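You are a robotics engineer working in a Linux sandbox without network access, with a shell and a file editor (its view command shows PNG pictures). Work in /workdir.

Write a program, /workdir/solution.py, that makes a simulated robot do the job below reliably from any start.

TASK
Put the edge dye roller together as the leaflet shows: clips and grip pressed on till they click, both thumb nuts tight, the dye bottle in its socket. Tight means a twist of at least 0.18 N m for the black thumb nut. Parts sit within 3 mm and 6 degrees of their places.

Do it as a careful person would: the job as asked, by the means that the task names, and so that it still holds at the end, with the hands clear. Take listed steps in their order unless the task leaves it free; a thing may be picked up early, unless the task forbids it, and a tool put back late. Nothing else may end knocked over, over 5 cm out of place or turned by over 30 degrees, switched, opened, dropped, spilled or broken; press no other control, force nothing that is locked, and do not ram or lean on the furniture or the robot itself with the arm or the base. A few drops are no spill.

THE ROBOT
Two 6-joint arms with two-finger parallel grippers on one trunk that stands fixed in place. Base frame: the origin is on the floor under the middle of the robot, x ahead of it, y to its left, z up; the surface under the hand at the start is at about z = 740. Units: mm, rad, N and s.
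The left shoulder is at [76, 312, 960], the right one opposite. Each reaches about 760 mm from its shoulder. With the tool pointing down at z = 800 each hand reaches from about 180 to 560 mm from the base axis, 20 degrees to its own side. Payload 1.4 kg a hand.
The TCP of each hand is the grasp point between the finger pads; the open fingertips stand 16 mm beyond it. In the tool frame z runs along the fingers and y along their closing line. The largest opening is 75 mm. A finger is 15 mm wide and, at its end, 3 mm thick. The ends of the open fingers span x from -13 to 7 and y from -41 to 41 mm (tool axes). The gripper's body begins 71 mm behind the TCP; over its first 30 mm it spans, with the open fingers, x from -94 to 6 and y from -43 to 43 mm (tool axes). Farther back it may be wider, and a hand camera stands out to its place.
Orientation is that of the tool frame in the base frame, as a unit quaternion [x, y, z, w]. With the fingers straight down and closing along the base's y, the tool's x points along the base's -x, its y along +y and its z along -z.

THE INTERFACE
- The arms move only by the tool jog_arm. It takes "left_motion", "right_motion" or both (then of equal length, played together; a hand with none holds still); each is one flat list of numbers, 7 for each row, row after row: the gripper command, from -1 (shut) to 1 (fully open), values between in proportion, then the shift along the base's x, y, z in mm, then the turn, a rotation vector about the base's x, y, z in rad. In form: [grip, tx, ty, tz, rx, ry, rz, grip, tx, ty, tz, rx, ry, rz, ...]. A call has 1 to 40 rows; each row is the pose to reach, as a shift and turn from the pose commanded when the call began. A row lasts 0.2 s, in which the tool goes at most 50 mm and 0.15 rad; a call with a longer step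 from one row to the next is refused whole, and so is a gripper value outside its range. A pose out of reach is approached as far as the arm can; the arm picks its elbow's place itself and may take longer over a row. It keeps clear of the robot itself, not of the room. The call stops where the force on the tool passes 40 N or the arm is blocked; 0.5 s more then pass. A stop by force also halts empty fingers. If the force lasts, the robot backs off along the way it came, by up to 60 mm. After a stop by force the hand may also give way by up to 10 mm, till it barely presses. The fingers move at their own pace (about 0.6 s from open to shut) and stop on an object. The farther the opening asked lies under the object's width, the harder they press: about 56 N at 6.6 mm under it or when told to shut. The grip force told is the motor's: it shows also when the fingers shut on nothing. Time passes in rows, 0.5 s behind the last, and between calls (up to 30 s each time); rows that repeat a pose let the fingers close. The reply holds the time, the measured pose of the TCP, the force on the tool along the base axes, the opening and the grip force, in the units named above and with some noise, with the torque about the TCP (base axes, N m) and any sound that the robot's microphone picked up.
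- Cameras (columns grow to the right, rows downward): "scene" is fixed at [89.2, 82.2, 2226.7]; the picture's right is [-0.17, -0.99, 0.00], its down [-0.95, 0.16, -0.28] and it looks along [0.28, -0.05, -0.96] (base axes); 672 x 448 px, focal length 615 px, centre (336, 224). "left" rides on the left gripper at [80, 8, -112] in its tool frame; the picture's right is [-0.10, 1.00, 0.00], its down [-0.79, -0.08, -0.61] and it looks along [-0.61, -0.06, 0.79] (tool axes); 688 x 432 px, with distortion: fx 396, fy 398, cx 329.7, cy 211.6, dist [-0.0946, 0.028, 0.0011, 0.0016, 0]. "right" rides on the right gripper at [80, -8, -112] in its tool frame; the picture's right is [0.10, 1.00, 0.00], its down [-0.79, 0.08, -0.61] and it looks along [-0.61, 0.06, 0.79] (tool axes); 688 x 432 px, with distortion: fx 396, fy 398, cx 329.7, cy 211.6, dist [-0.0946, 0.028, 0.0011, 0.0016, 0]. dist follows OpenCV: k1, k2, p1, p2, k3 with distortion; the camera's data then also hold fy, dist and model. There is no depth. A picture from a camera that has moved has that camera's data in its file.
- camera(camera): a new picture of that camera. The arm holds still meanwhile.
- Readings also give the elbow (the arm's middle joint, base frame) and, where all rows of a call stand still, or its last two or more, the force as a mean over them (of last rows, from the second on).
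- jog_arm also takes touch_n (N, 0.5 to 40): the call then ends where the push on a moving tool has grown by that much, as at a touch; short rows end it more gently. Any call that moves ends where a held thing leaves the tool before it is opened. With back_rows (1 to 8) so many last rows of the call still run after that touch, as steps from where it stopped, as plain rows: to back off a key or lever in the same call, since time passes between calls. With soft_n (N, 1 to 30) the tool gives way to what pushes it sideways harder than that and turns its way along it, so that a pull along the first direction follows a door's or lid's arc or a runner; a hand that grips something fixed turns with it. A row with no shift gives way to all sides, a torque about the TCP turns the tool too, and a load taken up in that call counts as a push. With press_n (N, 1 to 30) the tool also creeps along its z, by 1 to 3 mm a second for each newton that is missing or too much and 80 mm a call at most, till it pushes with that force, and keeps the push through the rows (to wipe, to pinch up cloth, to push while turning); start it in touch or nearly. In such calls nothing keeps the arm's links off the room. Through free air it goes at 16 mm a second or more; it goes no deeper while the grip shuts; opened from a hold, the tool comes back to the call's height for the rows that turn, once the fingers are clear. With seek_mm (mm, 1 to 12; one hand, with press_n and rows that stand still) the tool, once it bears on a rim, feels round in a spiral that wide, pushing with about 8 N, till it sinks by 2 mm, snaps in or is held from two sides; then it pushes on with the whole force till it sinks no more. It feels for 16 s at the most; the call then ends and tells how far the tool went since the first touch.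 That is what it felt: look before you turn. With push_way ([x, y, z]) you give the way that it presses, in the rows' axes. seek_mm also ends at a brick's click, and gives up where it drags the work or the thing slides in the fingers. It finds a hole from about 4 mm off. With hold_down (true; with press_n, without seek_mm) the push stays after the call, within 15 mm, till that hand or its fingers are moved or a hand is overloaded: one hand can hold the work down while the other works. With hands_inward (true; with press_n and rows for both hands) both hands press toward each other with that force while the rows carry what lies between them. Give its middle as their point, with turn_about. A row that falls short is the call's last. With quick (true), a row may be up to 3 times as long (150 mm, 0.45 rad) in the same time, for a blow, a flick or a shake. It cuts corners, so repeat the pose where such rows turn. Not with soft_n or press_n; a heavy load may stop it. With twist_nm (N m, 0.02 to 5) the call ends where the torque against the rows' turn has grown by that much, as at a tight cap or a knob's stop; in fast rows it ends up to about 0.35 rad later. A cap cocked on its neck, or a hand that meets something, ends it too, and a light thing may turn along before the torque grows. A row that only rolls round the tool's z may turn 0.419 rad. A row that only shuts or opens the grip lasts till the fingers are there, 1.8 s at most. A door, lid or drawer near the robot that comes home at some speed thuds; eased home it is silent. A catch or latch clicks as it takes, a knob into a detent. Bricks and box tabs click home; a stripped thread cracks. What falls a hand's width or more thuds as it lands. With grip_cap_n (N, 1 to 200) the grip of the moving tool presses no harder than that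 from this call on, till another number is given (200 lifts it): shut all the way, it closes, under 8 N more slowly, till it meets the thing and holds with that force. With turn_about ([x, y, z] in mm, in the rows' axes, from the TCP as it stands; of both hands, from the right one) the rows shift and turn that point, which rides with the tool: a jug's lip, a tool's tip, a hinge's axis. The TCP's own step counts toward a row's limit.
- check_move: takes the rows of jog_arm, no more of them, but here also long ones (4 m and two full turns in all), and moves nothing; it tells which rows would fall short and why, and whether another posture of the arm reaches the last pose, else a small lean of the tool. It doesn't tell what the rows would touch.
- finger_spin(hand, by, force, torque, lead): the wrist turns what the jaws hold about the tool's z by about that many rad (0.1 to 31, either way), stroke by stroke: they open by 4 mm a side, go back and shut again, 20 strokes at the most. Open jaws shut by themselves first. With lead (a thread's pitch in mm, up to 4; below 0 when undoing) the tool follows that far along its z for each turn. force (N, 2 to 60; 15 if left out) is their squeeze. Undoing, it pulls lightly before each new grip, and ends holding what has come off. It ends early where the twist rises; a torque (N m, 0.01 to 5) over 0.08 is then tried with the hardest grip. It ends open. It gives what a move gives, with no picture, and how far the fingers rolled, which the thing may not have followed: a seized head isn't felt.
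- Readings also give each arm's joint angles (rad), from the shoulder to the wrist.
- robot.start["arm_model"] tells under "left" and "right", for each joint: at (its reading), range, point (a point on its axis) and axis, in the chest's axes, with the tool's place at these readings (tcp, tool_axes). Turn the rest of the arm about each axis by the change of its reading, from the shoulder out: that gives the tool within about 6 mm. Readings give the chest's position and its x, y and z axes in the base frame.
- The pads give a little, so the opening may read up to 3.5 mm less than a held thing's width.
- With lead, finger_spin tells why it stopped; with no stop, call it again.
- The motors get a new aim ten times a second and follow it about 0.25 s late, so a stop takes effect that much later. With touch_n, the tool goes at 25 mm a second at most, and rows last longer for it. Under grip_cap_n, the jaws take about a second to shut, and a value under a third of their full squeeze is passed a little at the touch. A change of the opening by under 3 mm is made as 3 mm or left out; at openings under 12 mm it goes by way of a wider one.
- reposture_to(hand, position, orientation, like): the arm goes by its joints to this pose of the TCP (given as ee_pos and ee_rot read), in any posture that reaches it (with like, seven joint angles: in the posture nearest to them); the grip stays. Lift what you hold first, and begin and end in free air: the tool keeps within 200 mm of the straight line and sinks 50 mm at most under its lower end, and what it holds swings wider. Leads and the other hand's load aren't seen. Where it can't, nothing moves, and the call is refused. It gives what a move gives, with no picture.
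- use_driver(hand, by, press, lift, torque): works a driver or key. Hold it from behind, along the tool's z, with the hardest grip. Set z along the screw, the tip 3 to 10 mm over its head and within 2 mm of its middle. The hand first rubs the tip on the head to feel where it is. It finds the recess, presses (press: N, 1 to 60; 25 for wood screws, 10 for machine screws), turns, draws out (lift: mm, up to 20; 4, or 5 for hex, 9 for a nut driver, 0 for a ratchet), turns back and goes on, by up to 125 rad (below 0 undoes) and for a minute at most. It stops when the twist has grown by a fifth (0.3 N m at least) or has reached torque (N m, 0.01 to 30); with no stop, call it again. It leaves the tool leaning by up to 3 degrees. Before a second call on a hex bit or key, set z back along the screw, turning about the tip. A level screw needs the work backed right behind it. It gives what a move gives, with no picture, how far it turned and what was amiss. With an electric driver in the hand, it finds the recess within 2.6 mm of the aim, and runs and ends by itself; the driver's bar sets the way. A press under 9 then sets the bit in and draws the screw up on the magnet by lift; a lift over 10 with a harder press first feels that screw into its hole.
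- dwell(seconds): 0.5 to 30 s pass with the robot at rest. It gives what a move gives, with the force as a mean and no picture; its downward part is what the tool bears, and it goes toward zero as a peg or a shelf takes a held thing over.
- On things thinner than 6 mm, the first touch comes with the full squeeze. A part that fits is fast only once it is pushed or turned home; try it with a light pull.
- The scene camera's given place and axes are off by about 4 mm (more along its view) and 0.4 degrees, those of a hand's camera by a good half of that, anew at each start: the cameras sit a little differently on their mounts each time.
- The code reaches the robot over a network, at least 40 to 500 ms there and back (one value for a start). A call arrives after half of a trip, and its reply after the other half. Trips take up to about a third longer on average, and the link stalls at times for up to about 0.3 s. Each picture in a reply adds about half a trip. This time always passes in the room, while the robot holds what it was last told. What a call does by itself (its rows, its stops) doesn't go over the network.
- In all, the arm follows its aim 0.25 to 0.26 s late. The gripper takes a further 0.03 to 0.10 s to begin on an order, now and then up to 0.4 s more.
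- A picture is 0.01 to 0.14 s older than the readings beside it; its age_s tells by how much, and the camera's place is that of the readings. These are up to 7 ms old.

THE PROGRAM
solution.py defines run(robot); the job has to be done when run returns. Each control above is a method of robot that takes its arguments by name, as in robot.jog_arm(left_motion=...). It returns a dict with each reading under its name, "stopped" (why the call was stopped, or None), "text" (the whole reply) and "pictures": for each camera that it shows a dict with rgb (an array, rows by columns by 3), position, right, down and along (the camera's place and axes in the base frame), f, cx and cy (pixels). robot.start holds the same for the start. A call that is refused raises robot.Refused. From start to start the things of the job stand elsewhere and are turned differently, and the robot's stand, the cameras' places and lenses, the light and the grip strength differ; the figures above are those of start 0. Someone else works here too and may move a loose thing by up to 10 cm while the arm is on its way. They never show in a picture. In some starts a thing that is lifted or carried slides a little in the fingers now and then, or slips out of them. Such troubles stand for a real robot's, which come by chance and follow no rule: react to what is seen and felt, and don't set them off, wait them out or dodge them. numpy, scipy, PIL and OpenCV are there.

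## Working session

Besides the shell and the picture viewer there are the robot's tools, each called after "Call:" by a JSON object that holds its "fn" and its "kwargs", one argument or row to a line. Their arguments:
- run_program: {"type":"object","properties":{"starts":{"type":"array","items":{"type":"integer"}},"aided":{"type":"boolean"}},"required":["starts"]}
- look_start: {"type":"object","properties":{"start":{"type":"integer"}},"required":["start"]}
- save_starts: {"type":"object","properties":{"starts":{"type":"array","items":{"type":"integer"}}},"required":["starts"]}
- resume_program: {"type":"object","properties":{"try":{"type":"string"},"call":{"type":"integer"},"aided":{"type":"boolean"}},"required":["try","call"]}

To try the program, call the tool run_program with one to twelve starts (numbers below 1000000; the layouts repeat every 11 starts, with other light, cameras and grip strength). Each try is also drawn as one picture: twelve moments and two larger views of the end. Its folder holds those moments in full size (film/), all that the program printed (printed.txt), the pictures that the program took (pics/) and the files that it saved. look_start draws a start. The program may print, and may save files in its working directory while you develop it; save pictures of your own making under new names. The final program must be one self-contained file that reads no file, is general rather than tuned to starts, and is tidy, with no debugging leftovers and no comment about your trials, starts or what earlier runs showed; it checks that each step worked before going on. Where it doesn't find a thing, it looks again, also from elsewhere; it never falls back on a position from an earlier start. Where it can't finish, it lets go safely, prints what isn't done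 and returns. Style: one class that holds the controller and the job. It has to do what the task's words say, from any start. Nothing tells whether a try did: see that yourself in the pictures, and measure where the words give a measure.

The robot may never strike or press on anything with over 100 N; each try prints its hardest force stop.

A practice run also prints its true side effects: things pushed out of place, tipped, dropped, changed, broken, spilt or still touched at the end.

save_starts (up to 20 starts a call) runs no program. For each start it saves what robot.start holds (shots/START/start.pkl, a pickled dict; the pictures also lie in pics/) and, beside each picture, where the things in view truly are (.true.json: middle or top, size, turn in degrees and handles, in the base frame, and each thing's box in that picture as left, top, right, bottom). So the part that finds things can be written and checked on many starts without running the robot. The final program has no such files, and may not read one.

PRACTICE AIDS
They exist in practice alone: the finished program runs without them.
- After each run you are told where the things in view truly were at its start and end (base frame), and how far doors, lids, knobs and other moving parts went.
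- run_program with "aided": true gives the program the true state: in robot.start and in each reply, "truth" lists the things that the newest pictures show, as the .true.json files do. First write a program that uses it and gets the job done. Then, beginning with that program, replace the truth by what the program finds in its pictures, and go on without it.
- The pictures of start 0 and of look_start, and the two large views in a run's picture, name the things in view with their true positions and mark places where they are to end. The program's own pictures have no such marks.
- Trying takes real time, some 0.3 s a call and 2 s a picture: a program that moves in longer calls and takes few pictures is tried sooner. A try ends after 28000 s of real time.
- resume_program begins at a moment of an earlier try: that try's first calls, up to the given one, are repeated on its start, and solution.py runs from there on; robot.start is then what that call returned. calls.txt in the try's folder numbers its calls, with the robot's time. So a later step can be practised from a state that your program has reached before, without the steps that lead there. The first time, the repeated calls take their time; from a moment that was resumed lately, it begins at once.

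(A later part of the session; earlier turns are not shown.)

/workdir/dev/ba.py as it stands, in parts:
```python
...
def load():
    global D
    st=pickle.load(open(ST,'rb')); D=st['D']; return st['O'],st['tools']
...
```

```bash
cd /workdir; sed -n 760,1060p src/e_job.py; cat tmp/t11.py
```

```text
        height = self.before_seat(move.thing, move.seat)[0]
        for _ in range(8):
            push = 0.4 * self.way_in(move.thing.sort) * (height < move.thing.sort.entry - 2)
            self.creep(move.arm, self.entering(move, height - 5, aside), pace=1.5, push=push)
            before, height = height, self.before_seat(move.thing, move.seat)[0]
            self.note('lower', move.thing, move.seat)
            if height > before - 1.5 or height < -5:
                break
        return height

    def peck(self, move, level, aim, twist, force):
        """Lifts a part off the rim that it rests on, shifts it and bears down again."""
        way, aside = self.way_in(move.thing.sort), self.before_seat(move.thing, move.seat)[1]
        self.rock_through(move.arm, (self.entering(move, level + 1.5, aside), ORIGIN, 3),
                          (self.entering(move, level + 1.5, aim, twist), ORIGIN, 3),
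                          (self.entering(move, level, aim, twist), 0.4 * way, 3),
                          (self.entering(move, level - 0.5, aim, twist), force * way, 4))
        self.note('peck', move.thing, move.seat, aim.round(1), float(force))

    def is_caught(self, move, level):
        """Whether a part, moved to and fro under a light push, is held from both sides."""
        sort, ends = move.thing.sort, []
        aside = self.before_seat(move.thing, move.seat)[1] * (0, 1, 1)
        for side in SIDES:
            self.rock_through(move.arm, (self.entering(move, level, aside + 6 * side * X), 0.8 * self.way_in(sort), 7))
            ends.append(self.before_seat(move.thing, move.seat)[1][0])
        self.rock_through(move.arm, (self.entering(move, level, aside + np.mean(ends) * X), 0.8 * self.way_in(sort), 4))
        self.note('wiggle', move.thing, move.seat, np.round(ends, 1), float(ends[1] - ends[0]))
        return ends[1] - ends[0] < 2 * sort.slack[0] + 4

    def feel_in(self, move):
        """Lets a lined-up part in; where it lands on a rim, tries the likeliest places round about."""
        thing, sort = move.thing, move.thing.sort
        across = np.array([X, np.cross(sort.way, X)])
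        takes = np.exp(-0.5 * np.square((PECKS[:, None] - PECKS) / sort.slack).sum(axis=2))
        odds = np.exp(-0.5 * np.square(norm(PECKS, axis=1) / 1.7))
        level, drift = np.inf, ORIGIN
        for step in range(15):
            height, aside = self.before_seat(thing, move.seat)
            if height < level - 1.3:
                level = self.lower(move, aside * (step > 0))
                if level < sort.stop + sort.drop + 5 and (sort not in (TROUGH, CLIP, NUT) or self.is_caught(move, level)):
                    here = self.entering(move, *self.before_seat(thing, move.seat))
                    self.rock_through(move.arm, (here, 3 * self.way_in(sort), 6), (here, 0.5 * self.way_in(sort), 4))
                    self.note('in', thing, move.seat, step)
                    return True
                continue
            level = min(level, height)
            odds *= 1 - 0.9 * takes[norm(PECKS - across @ aside, axis=1).argmin()]
            aim = PECKS[(takes @ odds).argmax()] @ across
            self.peck(move, level, aim - drift, 0.5 * (step % 3 - 1), 3.5 if level < sort.entry - 5 else 2)
            drift = np.clip(drift + 0.4 * (self.before_seat(thing, move.seat)[1] - aim), -3, 3)
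        return False

    def slide(self, arm, length):
        """Shifts what the fingers hold along the base's y, pushing harder while it lags."""
        way, force = self.base.pose[:3, 1], 0.0
        goal = shifted(self.tool(arm), way * length)
        for _ in range(9):
            self.rock_through(arm, (goal, way * force, 4), (goal, way * force, 2), (goal, ORIGIN, 3))
            left = (goal - self.tool(arm))[:3, 3] @ way
            self.note('slide', None, 0, float(length), float(force), float(left))
            if abs(left) < 0.7:
                break
            force = np.clip(force * (force * left > 0) + 0.3 * left + 0.2 * np.sign(left), -7, 7)

    def press(self, move):
        """Pushes a part on, harder each time; tells whether it was heard to snap."""
        thing, arm = move.thing, move.arm
        self.check_aim(move, slide=1)
        aside = self.before_seat(thing, move.seat)[1]
        if abs(aside[1]) > 1:
            self.slide(arm, -aside[1])
        for force in thing.sort.press:
            here, push = self.tool(arm), force * self.way_in(thing.sort)
            self.rock_through(arm, (here, push, 9), (here, push, 3), (here, ORIGIN, 5))
            self.note('press', thing, move.seat, force)
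            if any(sound in words for words in self.heard for sound in ('snap', 'click')):
                return True
        return False

    def insert(self, move):
        thing, sort = move.thing, move.thing.sort
        self.travel(move.arm, self.raised(move.arm, self.entering(move, sort.entry + 12)))
        for _ in range(3):
            self.line_up(move)
            self.heard = []
            if self.feel_in(move) and (not sort.press or self.press(move)):
                return
            self.draw_out(thing)
        raise RuntimeError(f'the {sort.name} does not go in')

    def count_in(self, thing, seat):
        """Takes a part as fitted; it and those before it may have come to lie anywhere within their play."""
        thing.seat, self.setbacks = seat, 0
        for each in self.things:
            if each.seat is not None:
                sort, due = each.sort, self.base.pose @ each.sort.seats[each.seat]
                each.pose = nudged(each.pose, -misplacement(sort, each.pose, due) * (1, 1, sort is not NUT, 1, 1, 1))
                self.tie(each, self.riding(each.pose, self.base), sort.play)

    def sits(self, view, thing, seat):
        """Whether a picture shows a part in its seat as well as anywhere near it; if so, it counts as fitted."""
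        sort = thing.sort
        free = self.measure(view, thing) or 0
        height = np.clip(self.before_seat(thing, seat)[0], 0, sort.stop)
        pose = shifted(nudged(thing.pose, -self.off_seat(thing, seat)), -height * self.way_in(sort))
        rows = self.riding(pose, self.base) - self.riding(pose, view.arm)
        fit = align(view.picture, self.camera_of(view.arm), sort.form, pose, sort.play + rows @ self.spread @ rows.T,
                    self.around(view.arm, thing), self.rng)
        self.note('released', thing, seat, f'{free:.2f}', f'{fit.agreement:.2f}' if fit else None, fit and misplacement(sort, fit.pose, pose)[:3].round(1))
        if not fit or fit.agreement < max(SEEN - 0.05, free - 0.05):
            return False
        off = np.abs(misplacement(sort, fit.pose, pose)[:3])
        if (off > (2.5, 6 if sort is WIPER else 2.8, 3.5 if sort is NUT else 1.5)).any():
            return False
        self.count_in(thing, seat)
        self.measure(view, thing)
        thing.due = 'tighten' if sort is NUT else 'centre' if sort is WIPER and off[1] > 1.2 else None
        return True

    def centre(self, thing):
        """Sees that a fitted part lies midway between the cheeks, and slides it there if it doesn't."""
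        sideways = np.diag(np.square(np.r_[2.5 * Y, ORIGIN]))
        for attempt in range(3):
            self.loosen(thing, sideways)
            self.go_and_look(carry(thing.pose, thing.sort.middle), self.base, thing, away=210)
            off = self.before_seat(thing, thing.seat)[1][1]
            self.note('centre', thing, thing.seat, thing.agreement)
            if (thing.agreement or 0) > SEEN and abs(off) < 1.2 + 0.5 * attempt:
                thing.due = None
                return self.count_in(thing, thing.seat)
            move = self.plan(thing, thing.seat)
            if move is None:
                break
            thing.pose = thing.pose @ move.spin
            self.close_in(move.arm, thing, move.grasp.pose, move.grasp.pinch.width)
            self.open_to(move.arm, 0)
            for _ in range(3):
                self.loosen(thing, sideways)
                self.look(move.arm, self.base, thing)
                off = self.before_seat(thing, thing.seat)[1][1]
                self.note('centring', thing, thing.seat, thing.agreement)
                if abs(off) < 0.7:
                    break
                self.slide(move.arm, -off)
                thing.pose = shifted(thing.pose, -off * self.base.pose[:3, 1])
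            self.let_go(move.arm, thing)
        raise RuntimeError(f'the {thing.sort.name} is not in the middle')

    # ------------------------------------------------------------ the nuts

    def best_stroke(self, nut):
        """The arm and grasp that allow a long and easy turn of a nut, with that turn's first angle and its length."""
        grasps = [g for g in grasps_of(NUT) if g.pinch is NUT.pinches[0]]
        costs = self.grasp_costs(NUT, grasps, [self.seat_pose(NUT, nut.seat)], self.maps(nut), RELEASE_GAP + 1, 8)[0]
        best = (np.inf,)
        for count in range(2, 14):
            worst = np.max([np.roll(costs, k, axis=2) for k in range(count + 1)], axis=0)
            best = min(best, (worst.min() - 6 * np.log(count), *np.unravel_index(worst.argmin(), worst.shape), count))
        if not np.isfinite(best[0]):
            raise RuntimeError('the nut cannot be turned')
        _, a, g, first, count = best
        return self.arms[a], grasps[g], first * 15, count * 15

    def holds_twist(self, arm):
        """Whether the nut in the fingers stands a twist well over what counts as tight."""
        here, twist = self.tool(arm), np.r_[-Z, -600 * Z]
        self.rock_through(arm, (here, twist, 4), (here, twist, 3))
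        self.note('twist', None, 0, arm.torque, arm.opening)
        return arm.torque[2] > 0.34

    def tighten(self, nut):
        """Screws a nut down, stroke by stroke, till it stands a firm twist."""
        arm, grasp, first, sweep = self.best_stroke(nut)
        self.note('strokes', nut, nut.seat, arm.name, first, sweep, angle(grasp.pose[:3, 2], -Z))
        nut.pose = frame(nut.pose[:3, 3], self.base.pose[:3, :3] @ turn(Z, first))
        self.close_in(arm, nut, grasp.pose, grasp.pinch.width)
        angles, turned = np.r_[0, sweep * eased(rad(sweep) * 300, 42)], 0.0
        for stroke in range(3600 // sweep):
            upright = frame(nut.pose[:3, 3], self.base.pose[:3, :3])
            path = [upright @ frame(R=turn(Z, first - a)) @ grasp.pose for a in angles]
            free = self.open_to(arm, 0, [self.command_for(arm, pose, -Z) for pose in path[1:]], twist_nm=0.3)
            if abs(arm.opening - grasp.pinch.width) > 4:
                self.lose(nut, 'has come off its stud')
            done = int(np.argmin([distance(self.tool(arm), pose) for pose in path]))
            turned += angles[done]
            self.note('stroke', nut, nut.seat, stroke, free, float(turned), arm.torque, arm.force, gap(self.tool(arm), path[done])[:3].round(1))
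            if (not free or arm.torque[2] > 0.25) and self.holds_twist(arm):
                break
            nut.pose = shifted(nut.pose, -Z * np.clip(self.before_seat(nut, nut.seat)[0], 0, angles[done] / 360))
            self.open_to(arm, grasp.pinch.width + 2 * RELEASE_GAP + 2,
                         [self.command_for(arm, pose) for pose in path[done::-1]])
            if stroke % 4 == 0:
                self.loosen(nut, doubt(0.2, 0.7, 0.3, 0))
                self.look(arm, self.base, nut)
        else:
            self.lose(nut, 'does not get tight')
        self.let_go(arm, nut)
        self.loosen(nut, doubt(0.3, 1.5, 0.5, 0))
        self.look(arm, self.base, nut)
        self.note('tight', nut, nut.seat, float(turned), nut.agreement)
        if turned < 4 * 360 and self.before_seat(nut, nut.seat)[0] > 4:
            raise RuntimeError('the nut binds above its seat')
        nut.due = None

    # ------------------------------------------------------------ the order of the work

    def make_room(self, thing, seat):
        """Puts aside a loose part that keeps the hands from another one."""
        ends = (thing.pose, self.seat_pose(thing.sort, seat))
        others = [(min(norm((other.pose - end)[:3, 3]) for end in ends), other)
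                  for sort in LOOSE for other in self.loose(sort) if other is not thing]
        for away, other in sorted(others, key=lambda pair: pair[0]):
            if away < 250 and self.plan(thing, seat, without=other):
                return self.put_aside(other)
        self.lose(thing, 'cannot be brought to its place')

    def install(self, sort):
        """Brings a part of a sort to a free seat, or to the table where it has to be taken another way."""
        taken = {thing.seat for thing in self.known(sort)}
        pairs = [(thing, seat) for thing in self.loose(sort) for seat in range(len(sort.seats)) if seat not in taken]
        for thing, seat in pairs:
            if not sort.press and self.is_at(thing, seat, sort.stop + 4):
                view = self.go_and_look(carry(thing.pose, sort.middle), self.base, away=210, side=1, but=thing)
                if self.sits(view, thing, seat):
                    return
        moves = [move for move in (self.plan(*pair) for pair in pairs) if move]
        if not moves:
            return self.make_room(*pairs[0])
        move = min(moves, key=lambda m: m.cost)
        thing = move.thing
        self.pick(move)
        if move.seat is None:
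            return self.set_down(thing, move.goal)
        self.insert(move)
        self.unload(thing)
        if sort.press:
            self.count_in(thing, move.seat)
        if sort is GRIP:
            self.known(ROLLER)[0].due = 'centre'
        self.let_go(move.arm, thing)
        if not sort.press and not self.sits(self.look(move.arm, self.base, but=thing), thing, move.seat):
            raise RuntimeError(f'the {sort.name} does not seem to sit')

    def lies_on_base(self, thing):
        corners = carry(inv(self.base.pose) @ thing.pose, thing.sort.form.corners)
        return thing.seat is None and (np.abs(corners[:, :2]) < (82, 102)).all(axis=1).any()

    def next_chore(self):
        """What the state of the work calls for first, as words, a method and its subject; None when all is done."""
        for arm in self.arms:
            if arm.load:
                return f'put the {arm.load.sort.name} down', self.put_aside, arm.load
        for sort in FIXTURES + LOOSE + STEPS:
            if len(self.known(sort)) < max(1, len(sort.seats)):
                return f'find the {sort.name}', self.find, sort
        for thing in self.things:
            if thing.due:
                return f'{thing.due} the {thing.sort.name}', getattr(self, thing.due), thing
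        to_fit = [sort for sort in STEPS if self.loose(sort)]
        for sort in to_fit[1:]:
            for thing in filter(self.lies_on_base, self.known(sort)):
                return f'take the {sort.name} off the base', self.put_aside, thing
        return (f'fit the {to_fit[0].name}', self.install, to_fit[0]) if to_fit else None

    def work(self):
        """Does chore after chore, and takes each up anew after a mishap, till all is done or one won't succeed."""
        effort = Counter()
        while (chore := self.next_chore()) and effort[chore[0]] < PATIENCE:
            words, method, subject = chore
            self.note(words, None, 0)
            effort[words] += 1
            try:
                method(subject)
            except (RuntimeError, self.robot.Refused) as mishap:
                print(f'While trying to {words}: {mishap}.')
                self.note('MISHAP', None, 0, mishap)
                effort[words] += 5 if method == self.find else 1
                self.setbacks += 1
                self.back_off()
        if chore:
            left = [sort.name for sort in STEPS
                    if sum(t.seat is not None and not t.due for t in self.known(sort)) < len(sort.seats)]
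            print(f'Could not {chore[0]}. Not done: {", ".join(left)}.')
        self.stand_clear()

    def stand_clear(self):
        for arm in sorted(self.arms, key=lambda each: each.load is None):
            try:
                if arm.load:
                    self.touch_down(arm.load)
                self.park(arm)
            except (RuntimeError, self.robot.Refused) as mishap:
                print(f'While clearing the hands: {mishap}.')


def run(robot):
    Job(robot).work()
exec(open('/workdir/dev/wrap.py').read())
import re
def rounded(r,L=47.8,W=25.8,H=27.6,t=1.8,inner=True):
    ring=[((L-r+r*np.cos(a))*s,(W-r+r*np.sin(a))*u) for s in SIDES for u in SIDES for a in rad(np.arange(0,91,22.5))]
    h=hull([(x,y,z) for x,y in ring for z in (0,H)],'cream'); h.hole=True
    walls=[box((-L+r,L-r),((W-t)*s,W*s),(0,H),'cream',edges=False) for s in SIDES]+[box(((L-t)*s,L*s),(-W+r,W-r),(0,H),'cream',edges=False) for s in SIDES]
    return shape(h,box((-46,46),(-24,24),(0,2),'cream',edges=False),*walls)
def cut(r):
    f=copy.copy(TROUGH.form); k=(abs(f.rows[:,0,0])<47.8-r)|(abs(f.rows[:,0,1])<25.8-r); f.rows,f.tones=f.rows[k],f.tones[k]; return f
def grip(h,r): return shape(rod(ORIGIN,Y,(-h,h),r,'black',2),rod(ORIGIN,Y,(-4,h),4.2,'black',1.5,hole=True))
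V={'trough':dict(now=TROUGH.form,cut=cut(5),r3=rounded(3),r45=rounded(4.5),r6=rounded(6)),'grip':dict(now=GRIP.form,a=grip(9.6,16),b=grip(9.4,16),c=grip(9.6,15.7),d=grip(9.4,15.7))}
for name,ax in (('trough',0),('grip',2)):
  print(name,list(V[name]))
  for st in (0,1,3,4,5,6,7,8,9,10):
    run=f'014_start{st}'; L=open(f'/workdir/runs/{run}/log.txt').read()
    m=list(re.finditer(r'\[(\d+) \d+s\] lined up '+name,L))
    if not m: continue
    k=int(m[-1].group(1)); rest=L[m[-1].end():]
    if name=='trough':
        rest=rest[:rest.index('] in trough')]; e=np.array(re.findall(r'wiggle.*\[(.*?)\]',rest)[-1].split(),float).mean()
    else: e=float(re.search(r'in grip 0 \((.*?)\)',rest).group(1).split()[2])
    p,h=picture(run,k); j=restore(run,k); arm=j.arms[h=='right']; t=arm.load; p=dict(p,levels=p['rgb']*np.median(arm.gains,axis=0).astype('f')); o=f'{st} touch {-e:5.1f} |'
    for n,f in V[name].items():
        fit=align(p,j.camera_of(arm),f,j.pose_of(t),in_axes(j.tool(arm))@j.slide_doubt(t,5,2)@in_axes(j.tool(arm)).T+doubt(.3,.3,.3,.3),j.around(arm,t),rng)
        o+=f' {gap(fit.pose,j.pose_of(t))[ax]:5.1f} ({fit.agreement:.2f})'
    print(o)
```

```bash
cd /workdir; grep -v '^       pic' runs/014_start1/log.txt | cut -c1-220 | sed -n 1,140p
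```

```text
[0 0s] == find the base
[5 12s] recognise base (485 -200 784) 45 0.73 (486.6 -190.8 741.7)(1.2 -1.2 1.4) 
       base:0.73(-0.4 -0.2 1.6)2.2
[5 12s] FOUND base (484.4 -195.0 740.0)(1.2 -0.0 0.0)
[5 12s] == find the parts board
[8 22s] recognise parts board (570 112 750) 45 0.71 (571.8 119.4 740.2)(-14.8 -0.1 0.1) 
       parts b:0.71(0.4 0.3 0.2)3.2
[8 22s] FOUND parts board (571.7 119.4 740.0)(-14.8 -0.0 0.1)
[8 22s] == find the roller rest
[11 31s] recognise roller rest (456 -532 762) 45 0.62 (452.0 -536.3 742.8)(-13.7 -0.1 -1.0) 
       roller :0.62(1.1 -2.2 2.7)1.9
[11 31s] FOUND roller rest (453.8 -532.2 740.1)(-13.6 0.0 -0.2)
[11 31s] == find the bottle
[13 36s] recognise bottle (391 -28 756) 45 0.57 (392.8 -77.1 755.7)(-178.5 0.1 90.5) 
       bottle:0.58(2.1 -2.5 -0.1)1.5
[15 39s] FOUND bottle (392.3 -77.2 756.0)(-178.7 -0.0 90.3)
[15 39s] == find the trough
[17 44s] recognise trough (258 136 754) 45 0.56 (260.2 143.4 740.3)(121.7 -0.7 0.2) 
       trough:0.56(-2.0 11.1 -0.1)16.7
[19 48s] FOUND trough (261.0 144.4 740.0)(121.3 -0.1 -0.0)
[19 48s] == find the nut
[21 56s] recognise nut (669 -338 752) 45 0.71 (667.3 -337.3 736.4)(-2.5 -0.1 0.1) 
       nut:0.71(6.0 0.3 -3.8)0.1
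[23 59s] FOUND nut (669.0 -335.9 740.0)(-0.0 -0.1 -0.0)
[23 59s] == find the nut
[25 67s] recognise nut (346 -207 752) 45 0.74 (344.0 -205.0 740.2)(8.1 -0.0 -0.0) 
       nut:0.71(-1.0 0.4 0.3)0.0
[27 71s] FOUND nut (344.1 -204.8 740.1)(-0.0 -0.1 0.0)
[27 71s] == find the clip
[30 84s] recognise clip (660 45 754) 45 0.61 (656.5 43.5 739.6)(25.5 -0.0 -0.1) 
       clip:0.61(-0.1 0.6 -0.4)4.3
[32 88s] FOUND clip (656.9 43.5 739.8)(25.4 -0.0 -0.1)
[32 88s] == find the clip
[35 102s] recognise clip (448 -318 747) 45 0.48 (446.3 -317.7 739.8)(52.7 -0.1 -0.1) 
       clip:0.48(-1.4 0.6 -0.2)8.1
[37 105s] FOUND clip (446.3 -317.7 739.8)(53.1 -0.0 -0.1)
[37 105s] == fit the trough
[37 105s] PICK trough (261.0 144.6 740.0)(121.2 -0.1 -0.1) right seat 0 cost 5.9 w 52 skew (0 0 0) z (-0.37 0.61 -0.71) x (0.37 -0.60 -0.71) -> z (0.71 -0.00 -0.71) x (-0.71 0.00 -0.71)
[49 126s] held open 50.8 vs plan (0.1 -0.2 -0.6)(0.7 0.2 0.3)
[53 135s] lined up trough 0 (-1.2 -0.5 19.2)(0.3 0.3 -0.1) F (-0.5 0.2 1.0) lag (-0.9 -0.3 -0.4)
[54 138s] lower trough 0 (0.1 -0.2 15.0)(0.1 0.1 -0.2) F (-1.0 0.3 -0.3) lag (0.0 -0.0 0.9)
[55 139s] lower trough 0 (0.9 0.3 11.6)(0.0 -0.2 -0.1) F (-1.8 -0.8 1.8) lag (0.6 0.4 1.7)
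[56 141s] lower trough 0 (-0.8 0.1 6.1)(-0.1 0.1 -0.1) F (-0.8 0.0 0.2) lag (1.2 0.8 1.7)
[57 143s] lower trough 0 (1.5 0.2 2.8)(0.1 -0.5 -0.1) F (2.4 0.8 0.2) lag (3.1 0.7 3.7)
[58 145s] lower trough 0 (2.0 -0.3 0.1)(0.2 -0.5 -0.2) F (-0.2 -0.7 1.5) lag (3.6 0.2 4.4)
[59 147s] lower trough 0 (4.0 1.0 -0.2)(0.3 -0.7 -0.1) F (-0.1 -0.4 2.0) lag (5.4 1.4 6.9)
[62 154s] wiggle trough 0 (3.5 0.7 -0.3)(0.0 -0.1 -0.1) [1.  4.1] 3.1 F (-0.6 0.8 0.0) lag (4.8 0.7 4.0)
[63 157s] in trough 0 (3.7 1.2 -0.4)(-0.0 -0.1 -0.0) 0 F (-1.8 -1.7 0.9) lag (2.6 1.1 2.5)
[69 163s] released trough 0 (3.4 1.2 -0.8)(1.5 0.0 0.7) 0.59 0.59 [ 0.9  0.8 -0.3]
       trough:0.58(0.8 0.7 -0.2)0.5
[69 163s] == fit the cheek
[69 163s] PICK cheek (533.9 92.5 748.9)(-15.3 0.1 -0.1) right seat 1 cost 3.2 w 10 skew (0 0 0) z (0.76 -0.21 -0.61) x (-0.59 0.16 -0.79) -> z (0.79 -0.00 -0.61) x (-0.61 0.00 -0.79)
[80 181s] held open 9.2 vs plan (-1.7 -0.0 0.2)(0.1 0.4 0.4)
[84 189s] lined up cheek 1 (-0.0 -0.4 19.1)(-0.1 -0.1 0.1) F (-0.3 -0.6 -0.2) lag (-0.9 0.1 -0.4)
[85 191s] lower cheek 1 (0.1 0.5 14.8)(0.2 0.1 0.3) F (-1.6 -0.4 -0.3) lag (-0.0 0.3 0.8)
[86 193s] lower cheek 1 (0.5 -0.5 11.5)(0.1 -0.1 0.0) F (0.2 0.4 -0.2) lag (0.3 -0.6 1.8)
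[87 195s] lower cheek 1 (3.2 -0.2 10.8)(0.1 -0.7 0.0) F (-2.2 -0.5 0.5) lag (4.3 0.3 7.0)
[88 199s] peck cheek 1 (2.1 -0.8 10.7)(0.0 -0.4 0.1) [0. 0. 0.] 2.0 F (-0.2 -0.2 0.3) lag (11.1 2.4 12.7)
[89 203s] peck cheek 1 (-3.2 0.3 8.0)(-0.1 0.4 -0.2) [-1.3  0.3  0. ] 2.0 F (0.9 -0.4 0.2) lag (7.8 3.4 9.7)
[90 206s] lower cheek 1 (-2.8 0.4 2.4)(0.0 -0.1 0.1) F (-0.3 -0.2 -1.3) lag (2.1 0.7 1.8)
[91 208s] lower cheek 1 (-1.8 0.2 -0.6)(-0.1 -0.3 0.0) F (-1.1 -0.1 1.7) lag (3.0 0.6 4.5)
[92 209s] lower cheek 1 (-1.8 0.4 -0.8)(-0.2 -0.4 -0.0) F (-2.1 -1.1 4.2) lag (2.8 0.9 7.4)
[93 212s] in cheek 1 (-1.8 0.2 -0.7)(0.0 0.0 0.1) 3 F (0.3 -0.8 -0.8) lag (2.4 0.6 3.2)
[99 220s] released cheek 1 (-1.9 0.2 0.2)(0.3 -0.3 -0.3) 0.58 0.59 [-0.2  0.1 -0.2]
       cheek:0.59(-0.1 0.1 -0.1)0.3
[99 220s] == fit the cheek
[99 220s] PICK cheek (550.1 150.5 748.8)(-15.0 -0.1 0.3) left seat None cost 12.2 w 10 skew (0 0 0) z (0.25 -0.06 -0.97) x (-0.93 0.25 -0.26) -> z (0.13 0.22 -0.97) x (-0.48 -0.84 -0.26)
[110 242s] held open 9.6 vs plan (-0.8 -0.1 1.9)(-0.5 0.2 0.1)
[121 264s] == find the cheek
[123 268s] recognise cheek (366 134 762) 50 0.64 (366.4 132.7 739.9)(59.9 0.2 -2.0) 
       cheek:0.64(0.9 -0.9 1.1)1.8
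[125 270s] recognise cheek (366 133 762) 35 0.62 (365.7 132.7 739.4)(59.5 0.3 -0.6) 
[127 274s] recognise cheek (366 134 762) 130 0.62 (365.4 132.3 739.9)(59.9 0.2 -1.1) 
       cheek:0.62(-0.1 -1.3 1.1)1.0
[129 277s] recognise cheek (365 132 762) 35 0.60 (365.4 132.9 739.6)(59.6 0.2 -0.5) 
[133 288s] recognise cheek (485 103 763) 45 0.38 (484.3 103.4 748.4)(75.0 0.1 0.2) 
[135 291s] recognise cheek (526 199 763) 45 0.34 (512.4 205.4 740.3)(-104.9 0.2 -0.3) 
[137 292s] recognise cheek (499 157 763) 45 0.40 (511.9 201.6 739.3)(-105.1 0.0 0.3) 
[140 302s] recognise cheek (513 -501 763) 45 0.16 (519.4 -473.8 747.8)(-103.5 -0.1 0.0) 
[142 304s] recognise cheek (550 -491 763) 45 0.25 (572.0 -453.0 748.3)(-103.6 -0.0 0.0) 
[144 309s] recognise cheek (536 -39 763) 45 0.41 (367.4 137.1 739.1)(60.5 -0.9 -0.2) 
[146 315s] recognise cheek (310 -600 740) 130 0.30 (363.9 -550.0 739.8)(75.9 0.1 -0.3) 
[148 320s] recognise cheek (510 -600 740) 130 0.29 (514.6 -506.4 748.9)(-103.6 0.1 -0.8) 
[150 324s] recognise cheek (310 -400 740) 130 0.45 (150.8 -443.4 739.8)(89.4 -0.1 1.5) 
[152 329s] recognise cheek (510 -400 740) 130 0.43 (494.4 -382.3 742.6)(-11.4 -7.5 -18.1) askew
[154 333s] recognise cheek (710 -400 740) 130 0.50 (832.7 -255.4 740.1)(176.7 -0.0 0.0) 
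[156 339s] recognise cheek (310 -200 740) 130 0.60 (369.9 132.8 738.6)(54.8 -0.2 -0.8) 
       cheek:0.61(6.2 -2.3 -0.0)8.5
[159 350s] recognise cheek (372 131 762) 35 0.48 (365.7 132.8 739.5)(60.1 -0.1 -0.6) 
[162 361s] recognise cheek (510 -200 740) 130 0.44 (588.7 -178.1 740.2)(90.0 0.1 0.1) 
[164 366s] recognise cheek (710 -200 740) 130 0.48 (823.8 -96.3 740.4)(-3.2 -0.1 -0.1) 
[166 371s] recognise cheek (310 0 740) 130 0.46 (366.7 134.6 738.6)(59.9 -0.6 0.1) 
[168 375s] recognise cheek (510 0 740) 130 0.63 (365.4 133.9 738.5)(59.7 -1.0 -0.2) 
       cheek:0.63(-0.3 0.4 -0.2)0.9
[171 388s] recognise cheek (365 134 761) 35 0.50 (365.3 132.7 739.6)(59.9 0.0 -0.5) 
[173 393s] recognise cheek (310 200 740) 130 0.65 (365.0 135.8 739.1)(60.2 -0.1 0.0) 
       cheek:0.65(3.1 -3.6 -1.0)0.2
[175 398s] recognise cheek (365 136 763) 35 0.51 (365.6 133.1 739.8)(59.9 0.1 -0.4) 
[177 402s] recognise cheek (510 200 740) 130 0.64 (365.6 131.0 737.6)(59.5 1.0 -0.8) 
       cheek:0.64(-0.1 -2.6 -1.0)1.3
[179 407s] recognise cheek (366 132 761) 35 0.52 (365.4 132.9 739.7)(59.9 -0.1 -0.5) 
[181 414s] recognise cheek (710 200 740) 130 0.55 (574.0 263.5 742.1)(164.3 -1.9 22.5) askew
[183 419s] recognise cheek (310 400 740) 130 0.73 (364.5 134.4 740.0)(59.4 -0.4 0.1) 
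       cheek:0.73(-1.5 1.4 1.8)0.6
[185 424s] recognise cheek (364 135 762) 35 0.50 (365.4 133.2 739.8)(59.7 0.1 -0.4) 
[187 429s] recognise cheek (510 400 740) 130 0.58 (506.8 531.9 740.7)(27.4 -0.0 0.0) 
[189 433s] recognise cheek (710 400 740) 130 0.39 (794.7 495.7 740.3)(-179.7 0.1 0.5) 
[191 439s] recognise cheek (310 600 740) 130 0.64 (428.6 601.8 743.0)(-163.5 0.1 -0.6) 
       cheek:0.65(-29.4 -4.9 1.8)1.0
[193 444s] recognise cheek (405 594 763) 35 0.43 (428.2 535.3 741.3)(-0.2 -0.2 -0.3) 
[195 448s] recognise cheek (510 600 740) 130 0.63 (538.6 534.4 740.6)(-12.2 0.0 -0.1) 
       cheek:0.64(8.4 -2.9 0.3)2.9
[197 451s] recognise cheek (539 534 763) 35 0.42 (537.5 502.5 739.7)(180.0 -0.2 -0.0) 
[197 451s] MISHAP no cheek can be found
[198 455s] == find the cheek
[200 459s] recognise cheek (366 134 762) 50 0.65 (366.4 133.0 739.7)(59.6 0.2 -1.8) 
       cheek:0.64(0.9 -0.6 0.9)1.6
[202 462s] recognise cheek (366 133 762) 35 0.61 (365.9 132.8 739.2)(59.6 0.4 -0.4) 
[204 465s] recognise cheek (366 134 762) 130 0.61 (365.9 132.8 739.7)(59.7 0.2 -0.9) 
       cheek:0.61(0.3 -0.8 1.0)0.8
[206 468s] recognise cheek (366 133 762) 35 0.56 (365.5 133.3 739.7)(59.6 0.3 -0.3) 
[210 479s] recognise cheek (481 84 763) 45 0.39 (489.8 124.4 748.5)(75.3 -0.0 0.0) 
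[212 482s] recognise cheek (526 201 763) 45 0.37 (516.2 220.0 740.0)(74.9 0.1 0.4) 
[215 491s] recognise cheek (514 -504 763) 45 0.32 (509.9 -471.6 741.7)(-100.4 3.0 -9.4) askew
[218 500s] recognise cheek (498 155 763) 45 0.38 (503.0 171.2 739.9)(74.9 -0.0 -0.3) 
[221 511s] recognise cheek (538 -40 763) 45 0.29 (558.6 -23.7 740.1)(164.8 -0.0 0.3) 
[223 517s] recognise cheek (555 -518 763) 45 0.29 (525.0 -472.8 746.3)(80.5 -5.1 -4.6) askew
[225 521s] recognise cheek (310 -600 740) 130 0.30 (359.3 -549.4 748.3)(76.1 0.0 -0.1) 
[227 525s] recognise cheek (510 -600 740) 130 0.26 (456.3 -536.4 747.7)(-13.7 -0.2 -0.1) 
[229 530s] recognise cheek (310 -400 740) 130 0.33 (150.2 -452.0 740.1)(87.8 -0.1 0.5) 
[231 534s] recognise cheek (510 -400 740) 130 0.50 (472.9 -386.1 748.5)(-15.8 6.5 -18.1) askew
[233 538s] recognise cheek (710 -400 740) 130 0.49 (830.8 -256.2 740.3)(176.1 0.1 0.0) 
[235 544s] recognise cheek (310 -200 740) 130 0.57 (367.6 133.1 738.7)(57.7 -0.1 -0.1) 
[237 548s] recognise cheek (510 -200 740) 130 0.34 (410.2 -190.5 752.0)(-90.2 -0.1 -0.5) 
[239 552s] recognise cheek (710 -200 740) 130 0.44 (824.6 -103.5 740.1)(177.3 0.0 -0.0) 
[241 557s] recognise cheek (310 0 740) 130 0.48 (366.9 134.1 738.7)(59.0 -0.5 0.1) 
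[243 561s] recognise cheek (510 0 740) 130 0.60 (365.5 134.1 738.5)(59.6 -0.5 -0.1) 
[246 573s] recognise cheek (310 200 740) 130 0.69 (366.0 133.7 738.9)(59.8 0.1 -0.5) 
       cheek:0.69(0.4 0.2 0.3)0.4
[248 578s] recognise cheek (366 134 762) 35 0.48 (365.8 132.9 739.5)(60.0 0.1 -0.4) 
```

```bash
cd /workdir; grep -v '^       pic' runs/014_start2/log.txt | cut -c1-220 | head -70; cat dev/ov.py; cat tmp/t6.py
```

```text
[0 0s] == find the base
[5 14s] recognise base (542 1 784) 45 0.73 (532.1 8.1 735.5)(0.2 0.9 2.3) 
       base:0.73(4.1 -2.3 -4.7)2.5
[5 14s] FOUND base (530.7 0.2 740.0)(0.3 0.0 0.0)
[5 14s] == find the parts board
[7 19s] recognise parts board (521 316 750) 45 0.69 (509.8 308.8 739.5)(18.1 -0.1 -0.0) 
       parts b:0.69(-3.7 -1.9 -0.4)0.1
[7 19s] FOUND parts board (509.6 309.0 740.0)(18.1 -0.1 0.0)
[7 19s] == find the roller rest
[10 28s] recognise roller rest (556 -344 762) 45 0.67 (544.4 -343.8 735.4)(-18.7 0.8 -2.2) 
       roller :0.67(10.9 0.7 -4.7)2.4
[10 28s] FOUND roller rest (548.2 -339.9 740.0)(-18.9 -0.0 -0.0)
[10 28s] == find the bottle
[13 36s] recognise bottle (512 545 756) 45 0.58 (522.4 487.8 756.3)(-162.9 0.1 90.1) 
       bottle:0.58(-0.5 0.2 0.3)2.1
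[15 39s] FOUND bottle (522.5 488.3 756.0)(-162.6 -0.0 90.0)
[15 39s] == find the trough
[17 44s] recognise trough (407 395 754) 45 0.66 (402.0 384.4 746.6)(67.4 -0.4 0.0) 
       trough:0.66(2.7 4.1 -1.4)7.5
[19 48s] FOUND trough (400.6 384.0 747.9)(67.8 -0.3 0.2)
[19 48s] == find the nut
[21 55s] recognise nut (371 -19 752) 45 0.71 (359.4 -20.2 740.6)(2.4 0.2 0.0) 
       nut:0.71(-1.4 0.2 0.5)0.2
[23 58s] FOUND nut (360.7 -20.3 740.1)(0.0 0.1 0.1)
[23 58s] == find the nut
[25 62s] recognise nut (370 -113 752) 45 0.73 (359.3 -116.3 740.5)(-4.0 -0.0 0.0) 
       nut:0.73(-0.8 -0.5 0.5)0.0
[27 65s] FOUND nut (359.3 -115.6 740.2)(-0.0 -0.1 0.0)
[27 65s] == find the clip
[29 73s] recognise clip (670 -16 748) 45 0.14 (735.4 16.2 739.7)(-8.2 -0.1 0.0) 
[31 76s] recognise clip (537 1 748) 45 0.48 (524.4 -1.4 751.4)(8.3 -0.1 -0.0) 
       clip:0.48(-1.3 1.1 0.1)6.7
[33 82s] FOUND clip (524.5 -1.4 751.3)(8.4 -0.1 -0.0)
[33 82s] == find the clip
[35 89s] recognise clip (670 -16 748) 45 0.13 (732.3 27.5 740.2)(7.1 0.1 0.0) 
[37 93s] recognise clip (538 3 748) 45 0.68 (525.5 4.7 756.9)(6.9 2.5 91.3) askew
       clip:0.68(0.8 -0.4 -0.8)2.8
[39 99s] recognise clip (526 -2 757) 35 0.53 (524.6 -1.1 751.3)(8.2 0.0 -0.0) 
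       clip:0.53(2.4 5.0 0.0)6.8
[39 99s] FOUND clip (524.6 -1.1 751.3)(8.2 0.0 -0.0)
[39 99s] == take the clip off the base
[39 99s] MISHAP the clip cannot be reached
[40 107s] == take the clip off the base
[40 107s] MISHAP the clip cannot be reached
[41 114s] == take the clip off the base
[41 114s] MISHAP the clip cannot be reached
[42 120s]    !! left hand out of reach, approached as far as the arm can: row 7 (row 7: joint 4 at its end (1 is at the shoulder); short by 10.0 mm and 0.035 rad)
[42 120s] == take the clip off the base
[42 120s] MISHAP the clip cannot be reached
[43 126s]    !! left hand out of reach, approached as far as the arm can: row 7 (row 7: joint 4 at its end (1 is at the shoulder); short by 11.0 mm and 0.035 rad)
[43 126s] == take the clip off the base
[43 126s] MISHAP the clip cannot be reached
[44 133s]    !! left hand out of reach, approached as far as the arm can: row 8 (row 8: joint 4 at its end (1 is at the shoulder); short by 12.0 mm and 0.035 rad)
[44 133s] == take the clip off the base
[44 133s] MISHAP the clip cannot be reached
[45 139s]    !! left hand out of reach, approached as far as the arm can: row 5 (row 5: joint 4 at its end (1 is at the shoulder); short by 11.0 mm and 0.035 rad)
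[45 139s] == take the clip off the base
[45 139s] MISHAP the clip cannot be reached
[46 145s]    !! left hand out of reach, approached as far as the arm can: row 7 (row 7: joint 4 at its end (1 is at the shoulder); short by 11.0 mm and 0.035 rad)
[46 145s] == take the clip off the base
[46 145s] MISHAP the clip cannot be reached
[48 158s] END cpu 57
[48 158s] left flaws (0.5 0.6 -0.4 -1.3 -2.4 -0.5)
[48 158s] right flaws (-1.2 -0.5 -0.4 -0.3 1.2 -1.8)
"""ov.py run pic [pic..] : overlay of the belief after each picture (next picture at or after that call); env Z=zoom on thing name, RAW=1 raw, RAW=2 both"""
exec(open('/workdir/dev/wrap.py').read())
ims=[]; run=None; sc=float(os.environ.get('S',1)); Zm=os.environ.get('Z'); RAW=int(os.environ.get('RAW',0))
for a in sys.argv[1:]:
    if not a.isdigit(): run=a; continue
    k=int(a); k=next(i for i in range(k,k+30) if os.path.exists(f'/workdir/runs/{run}/st/p{i}.pkl'))
    p,h=picture(run,k); j=restore(run,k); arm=j.arms[h=='right']; cam=j.camera_of(arm); sc_=j.around(arm)
    for raw in ((0,),(1,),(1,0))[RAW]:
        im=draw(p,cam,sc_[5:],sc_,sc) if not raw else cv2.resize(p['rgb'],None,fx=sc,fy=sc,interpolation=cv2.INTER_CUBIC)
        if Zm:
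            pt=j.tool(arm)[:3,3]+j.tool(arm)[:3,2]*14 if Zm=='tcp' else min((carry(j.pose_of(t),t.sort.middle) for t in j.known(KINDS[Zm])),key=lambda c:norm(c-j.tool(arm)[:3,3]))
            u,v=(project(p,cam,pt)[0]*sc).astype(int); W=int(os.environ.get('W',220)); im=np.pad(im,((W,W),(W,W),(0,0)))[max(v,0)+W//4:max(v,0)+2*W-W//4,max(u,0):max(u,0)+2*W]
        im=im[::-1,::-1].copy(); cv2.putText(im,f'{run} {k}',(4,16),0,.5,(255,255,0),1); ims.append(im)
show(ims,cols=int(os.environ.get('C',2)))
exec(open('/workdir/dev/sim.py').read().split("if __name__")[0])
for st in map(int,sys.argv[1:]):
    j=Job(Sim(st)); o=f'L{st}'; t0=time.time()
    for s,M in layout(st): j.add(s,M,doubt(1,1,1,1))
    b=j.things[0].pose
    for t in list(j.things):
        if t.sort in LOOSE and j.lies_on_base(t):
            m=j.plan(t,0,aside=True); o+=f' aside {t.sort.name} '+('NONE' if m is None else f'{m.cost:.0f}')
            j.forget(t); j.add(t.sort,resting(t.sort,LEVEL,np.r_[m.goal[:2,3] if m else (330,200),740.]),doubt(1,1,1,1))
    for sort in STEPS:
        for _ in range(len(sort.seats)):
            o+=f' {sort.name[:3]}:'
            for k in range(4):
                taken={t.seat for t in j.known(sort)}; pairs=[(t,q) for t in j.loose(sort) for q in range(len(sort.seats)) if q not in taken]
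                ms=[m for m in (j.plan(*p) for p in pairs) if m]
                if not ms: o+='NONE'; t,seat=pairs[0]; t.pose=j.seat_pose(sort,seat); break
                m=min(ms,key=lambda m:m.cost); t,seat=m.thing,m.seat
                T=m.goal@m.grasp.pose; o+=f'{m.arm.name[0]}{m.cost:.0f}/{angle(T[:3,2],-Z):.0f}'+(f's{fmt(np.degrees(rotvec(m.skew)),0)}' if m.skew is not SKEWS[0] else ''); t.pose=m.goal
                if m.seat is not None: break
                o+='>'; R=min(stances(sort,2,False),key=lambda R:norm(rotvec(nearest_spin(sort,frame(R=R),t.pose)[:3,:3]@t.pose[:3,:3].T))); t.pose=resting(sort,R,np.r_[carry(t.pose,sort.middle)[:2],740])
            t.seat=seat
            if sort is NUT:
                try: a,g,f,sw=j.best_stroke(t); o+=f'[{a.name[0]}{sw}/{angle(g.pose[:3,2],-Z):.0f}]'
                except RuntimeError: o+='[NOSTROKE]'
            if sort is GRIP:
                m=j.plan(j.known(ROLLER)[0],0); o+='[cen '+('NONE' if m is None else f'{m.cost:.0f} {m.seat}')+']'
    print(o,round(time.time()-t0),flush=True)
```

```bash
cd /workdir; RAW=1 timeout 100 python3 dev/ov.py 014_start1 123 125 014_start2 29 37 && echo ok; python3 - <<'E'
import json
d=json.load(open('/workdir/shots/2/pics/000_scene.true.json'))
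print(type(d)); 
for t in (d if isinstance(d,list) else d.get('things',d)): print(str(t)[:200])
E
```

```text
ok
<class 'dict'>
{'name': 'dye trough', 'centre': [398.0, 382.0, 763.0], 'size': [52.0, 96.0, 28.0], 'yaw': 158.0, 'tilt': 0, 'foot_top_z': [749.0, 777.0], 'box': [195, 355, 248, 395]}
{'name': 'small dye bottle', 'centre': [503.0, 533.0, 756.0], 'size': [32.0, 32.0, 97.0], 'yaw': 19.0, 'tilt': 90, 'foot_top_z': [734.0, 777.0], 'box': [117, 359, 153, 405]}
{'name': 'bearing cheek', 'centre': [473.0, 322.0, 772.0], 'size': [10.0, 90.0, 46.0], 'yaw': -71.0, 'tilt': 0, 'foot_top_z': [749.0, 795.0], 'box': [201, 312, 243, 341]}
{'name': 'bearing cheek', 'centre': [492.0, 265.0, 772.0], 'size': [10.0, 90.0, 46.0], 'yaw': -71.0, 'tilt': 0, 'foot_top_z': [749.0, 795.0], 'box': [218, 288, 259, 317]}
{'name': 'black wiper bar', 'centre': [571.0, 313.0, 761.0], 'size': [92.0, 5.0, 24.0], 'yaw': -71.0, 'tilt': 0, 'foot_top_z': [749.0, 773.0], 'box': [186, 271, 214, 308]}
{'name': 'brass roller', 'centre': [534.0, -246.0, 781.0], 'size': [56.0, 56.0, 110.0], 'yaw': 158.0, 'tilt': 90, 'foot_top_z': [748.0, 814.0], 'box': [383, 132, 430, 153]}
{'name': 'steel work plate', 'centre': [529.0, -392.0, 763.0], 'size': [58.0, 160.0, 5.0], 'yaw': -112.0, 'tilt': 0, 'foot_top_z': [761.0, 766.0], 'box': [429, 81, 470, 140]}
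{'name': 'blue guide fence', 'centre': [501.0, -461.0, 771.0], 'size': [27.0, 160.0, 20.0], 'yaw': -112.0, 'tilt': 0, 'foot_top_z': [761.0, 781.0], 'box': [464, 74, 498, 127]}
{'name': 'red bearing clip', 'centre': [660.0, -21.0, 747.0], 'size': [14.0, 28.0, 14.0], 'yaw': 33.0, 'tilt': 0, 'foot_top_z': [740.0, 755.0], 'box': [291, 162, 301, 175]}
{'name': 'red bearing clip', 'centre': [526.0, -1.0, 759.0], 'size': [14.0, 28.0, 14.0], 'yaw': 98.0, 'tilt': 0, 'foot_top_z': [752.0, 767.0], 'box': [320, 209, 333, 222]}
{'name': 'black turning grip', 'centre': [634.0, -238.0, 765.0], 'size': [32.0, 32.0, 21.0], 'yaw': -112.0, 'tilt': 89, 'foot_top_z': [749.0, 781.0], 'box': [368, 112, 381, 127]}
{'name': 'black thumb nut', 'centre': [362.0, -116.0, 752.0], 'size': [28.0, 28.0, 25.0], 'yaw': -31.0, 'tilt': 0, 'foot_top_z': [740.0, 765.0], 'box': [407, 231, 420, 245]}
{'name': 'black thumb nut', 'centre': [364.0, -20.0, 752.0], 'size': [28.0, 28.0, 25.0], 'yaw': 111.0, 'tilt': 0, 'foot_top_z': [740.0, 765.0], 'box': [374, 258, 387, 271]}
{'name': 'roller parts board', 'centre': [510.0, 308.0, 750.0], 'size': [290.0, 170.0, 21.0], 'yaw': -71.0, 'tilt': 0, 'foot_top_z': [740.0, 761.0], 'box': [148, 235, 290, 392]}
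{'name': 'roller rest', 'centre': [548.0, -344.0, 762.0], 'size': [300.0, 180.0, 44.0], 'yaw': -112.0, 'tilt': 0, 'foot_top_z': [740.0, 784.0], 'box': [360, 73, 500, 174]}
```

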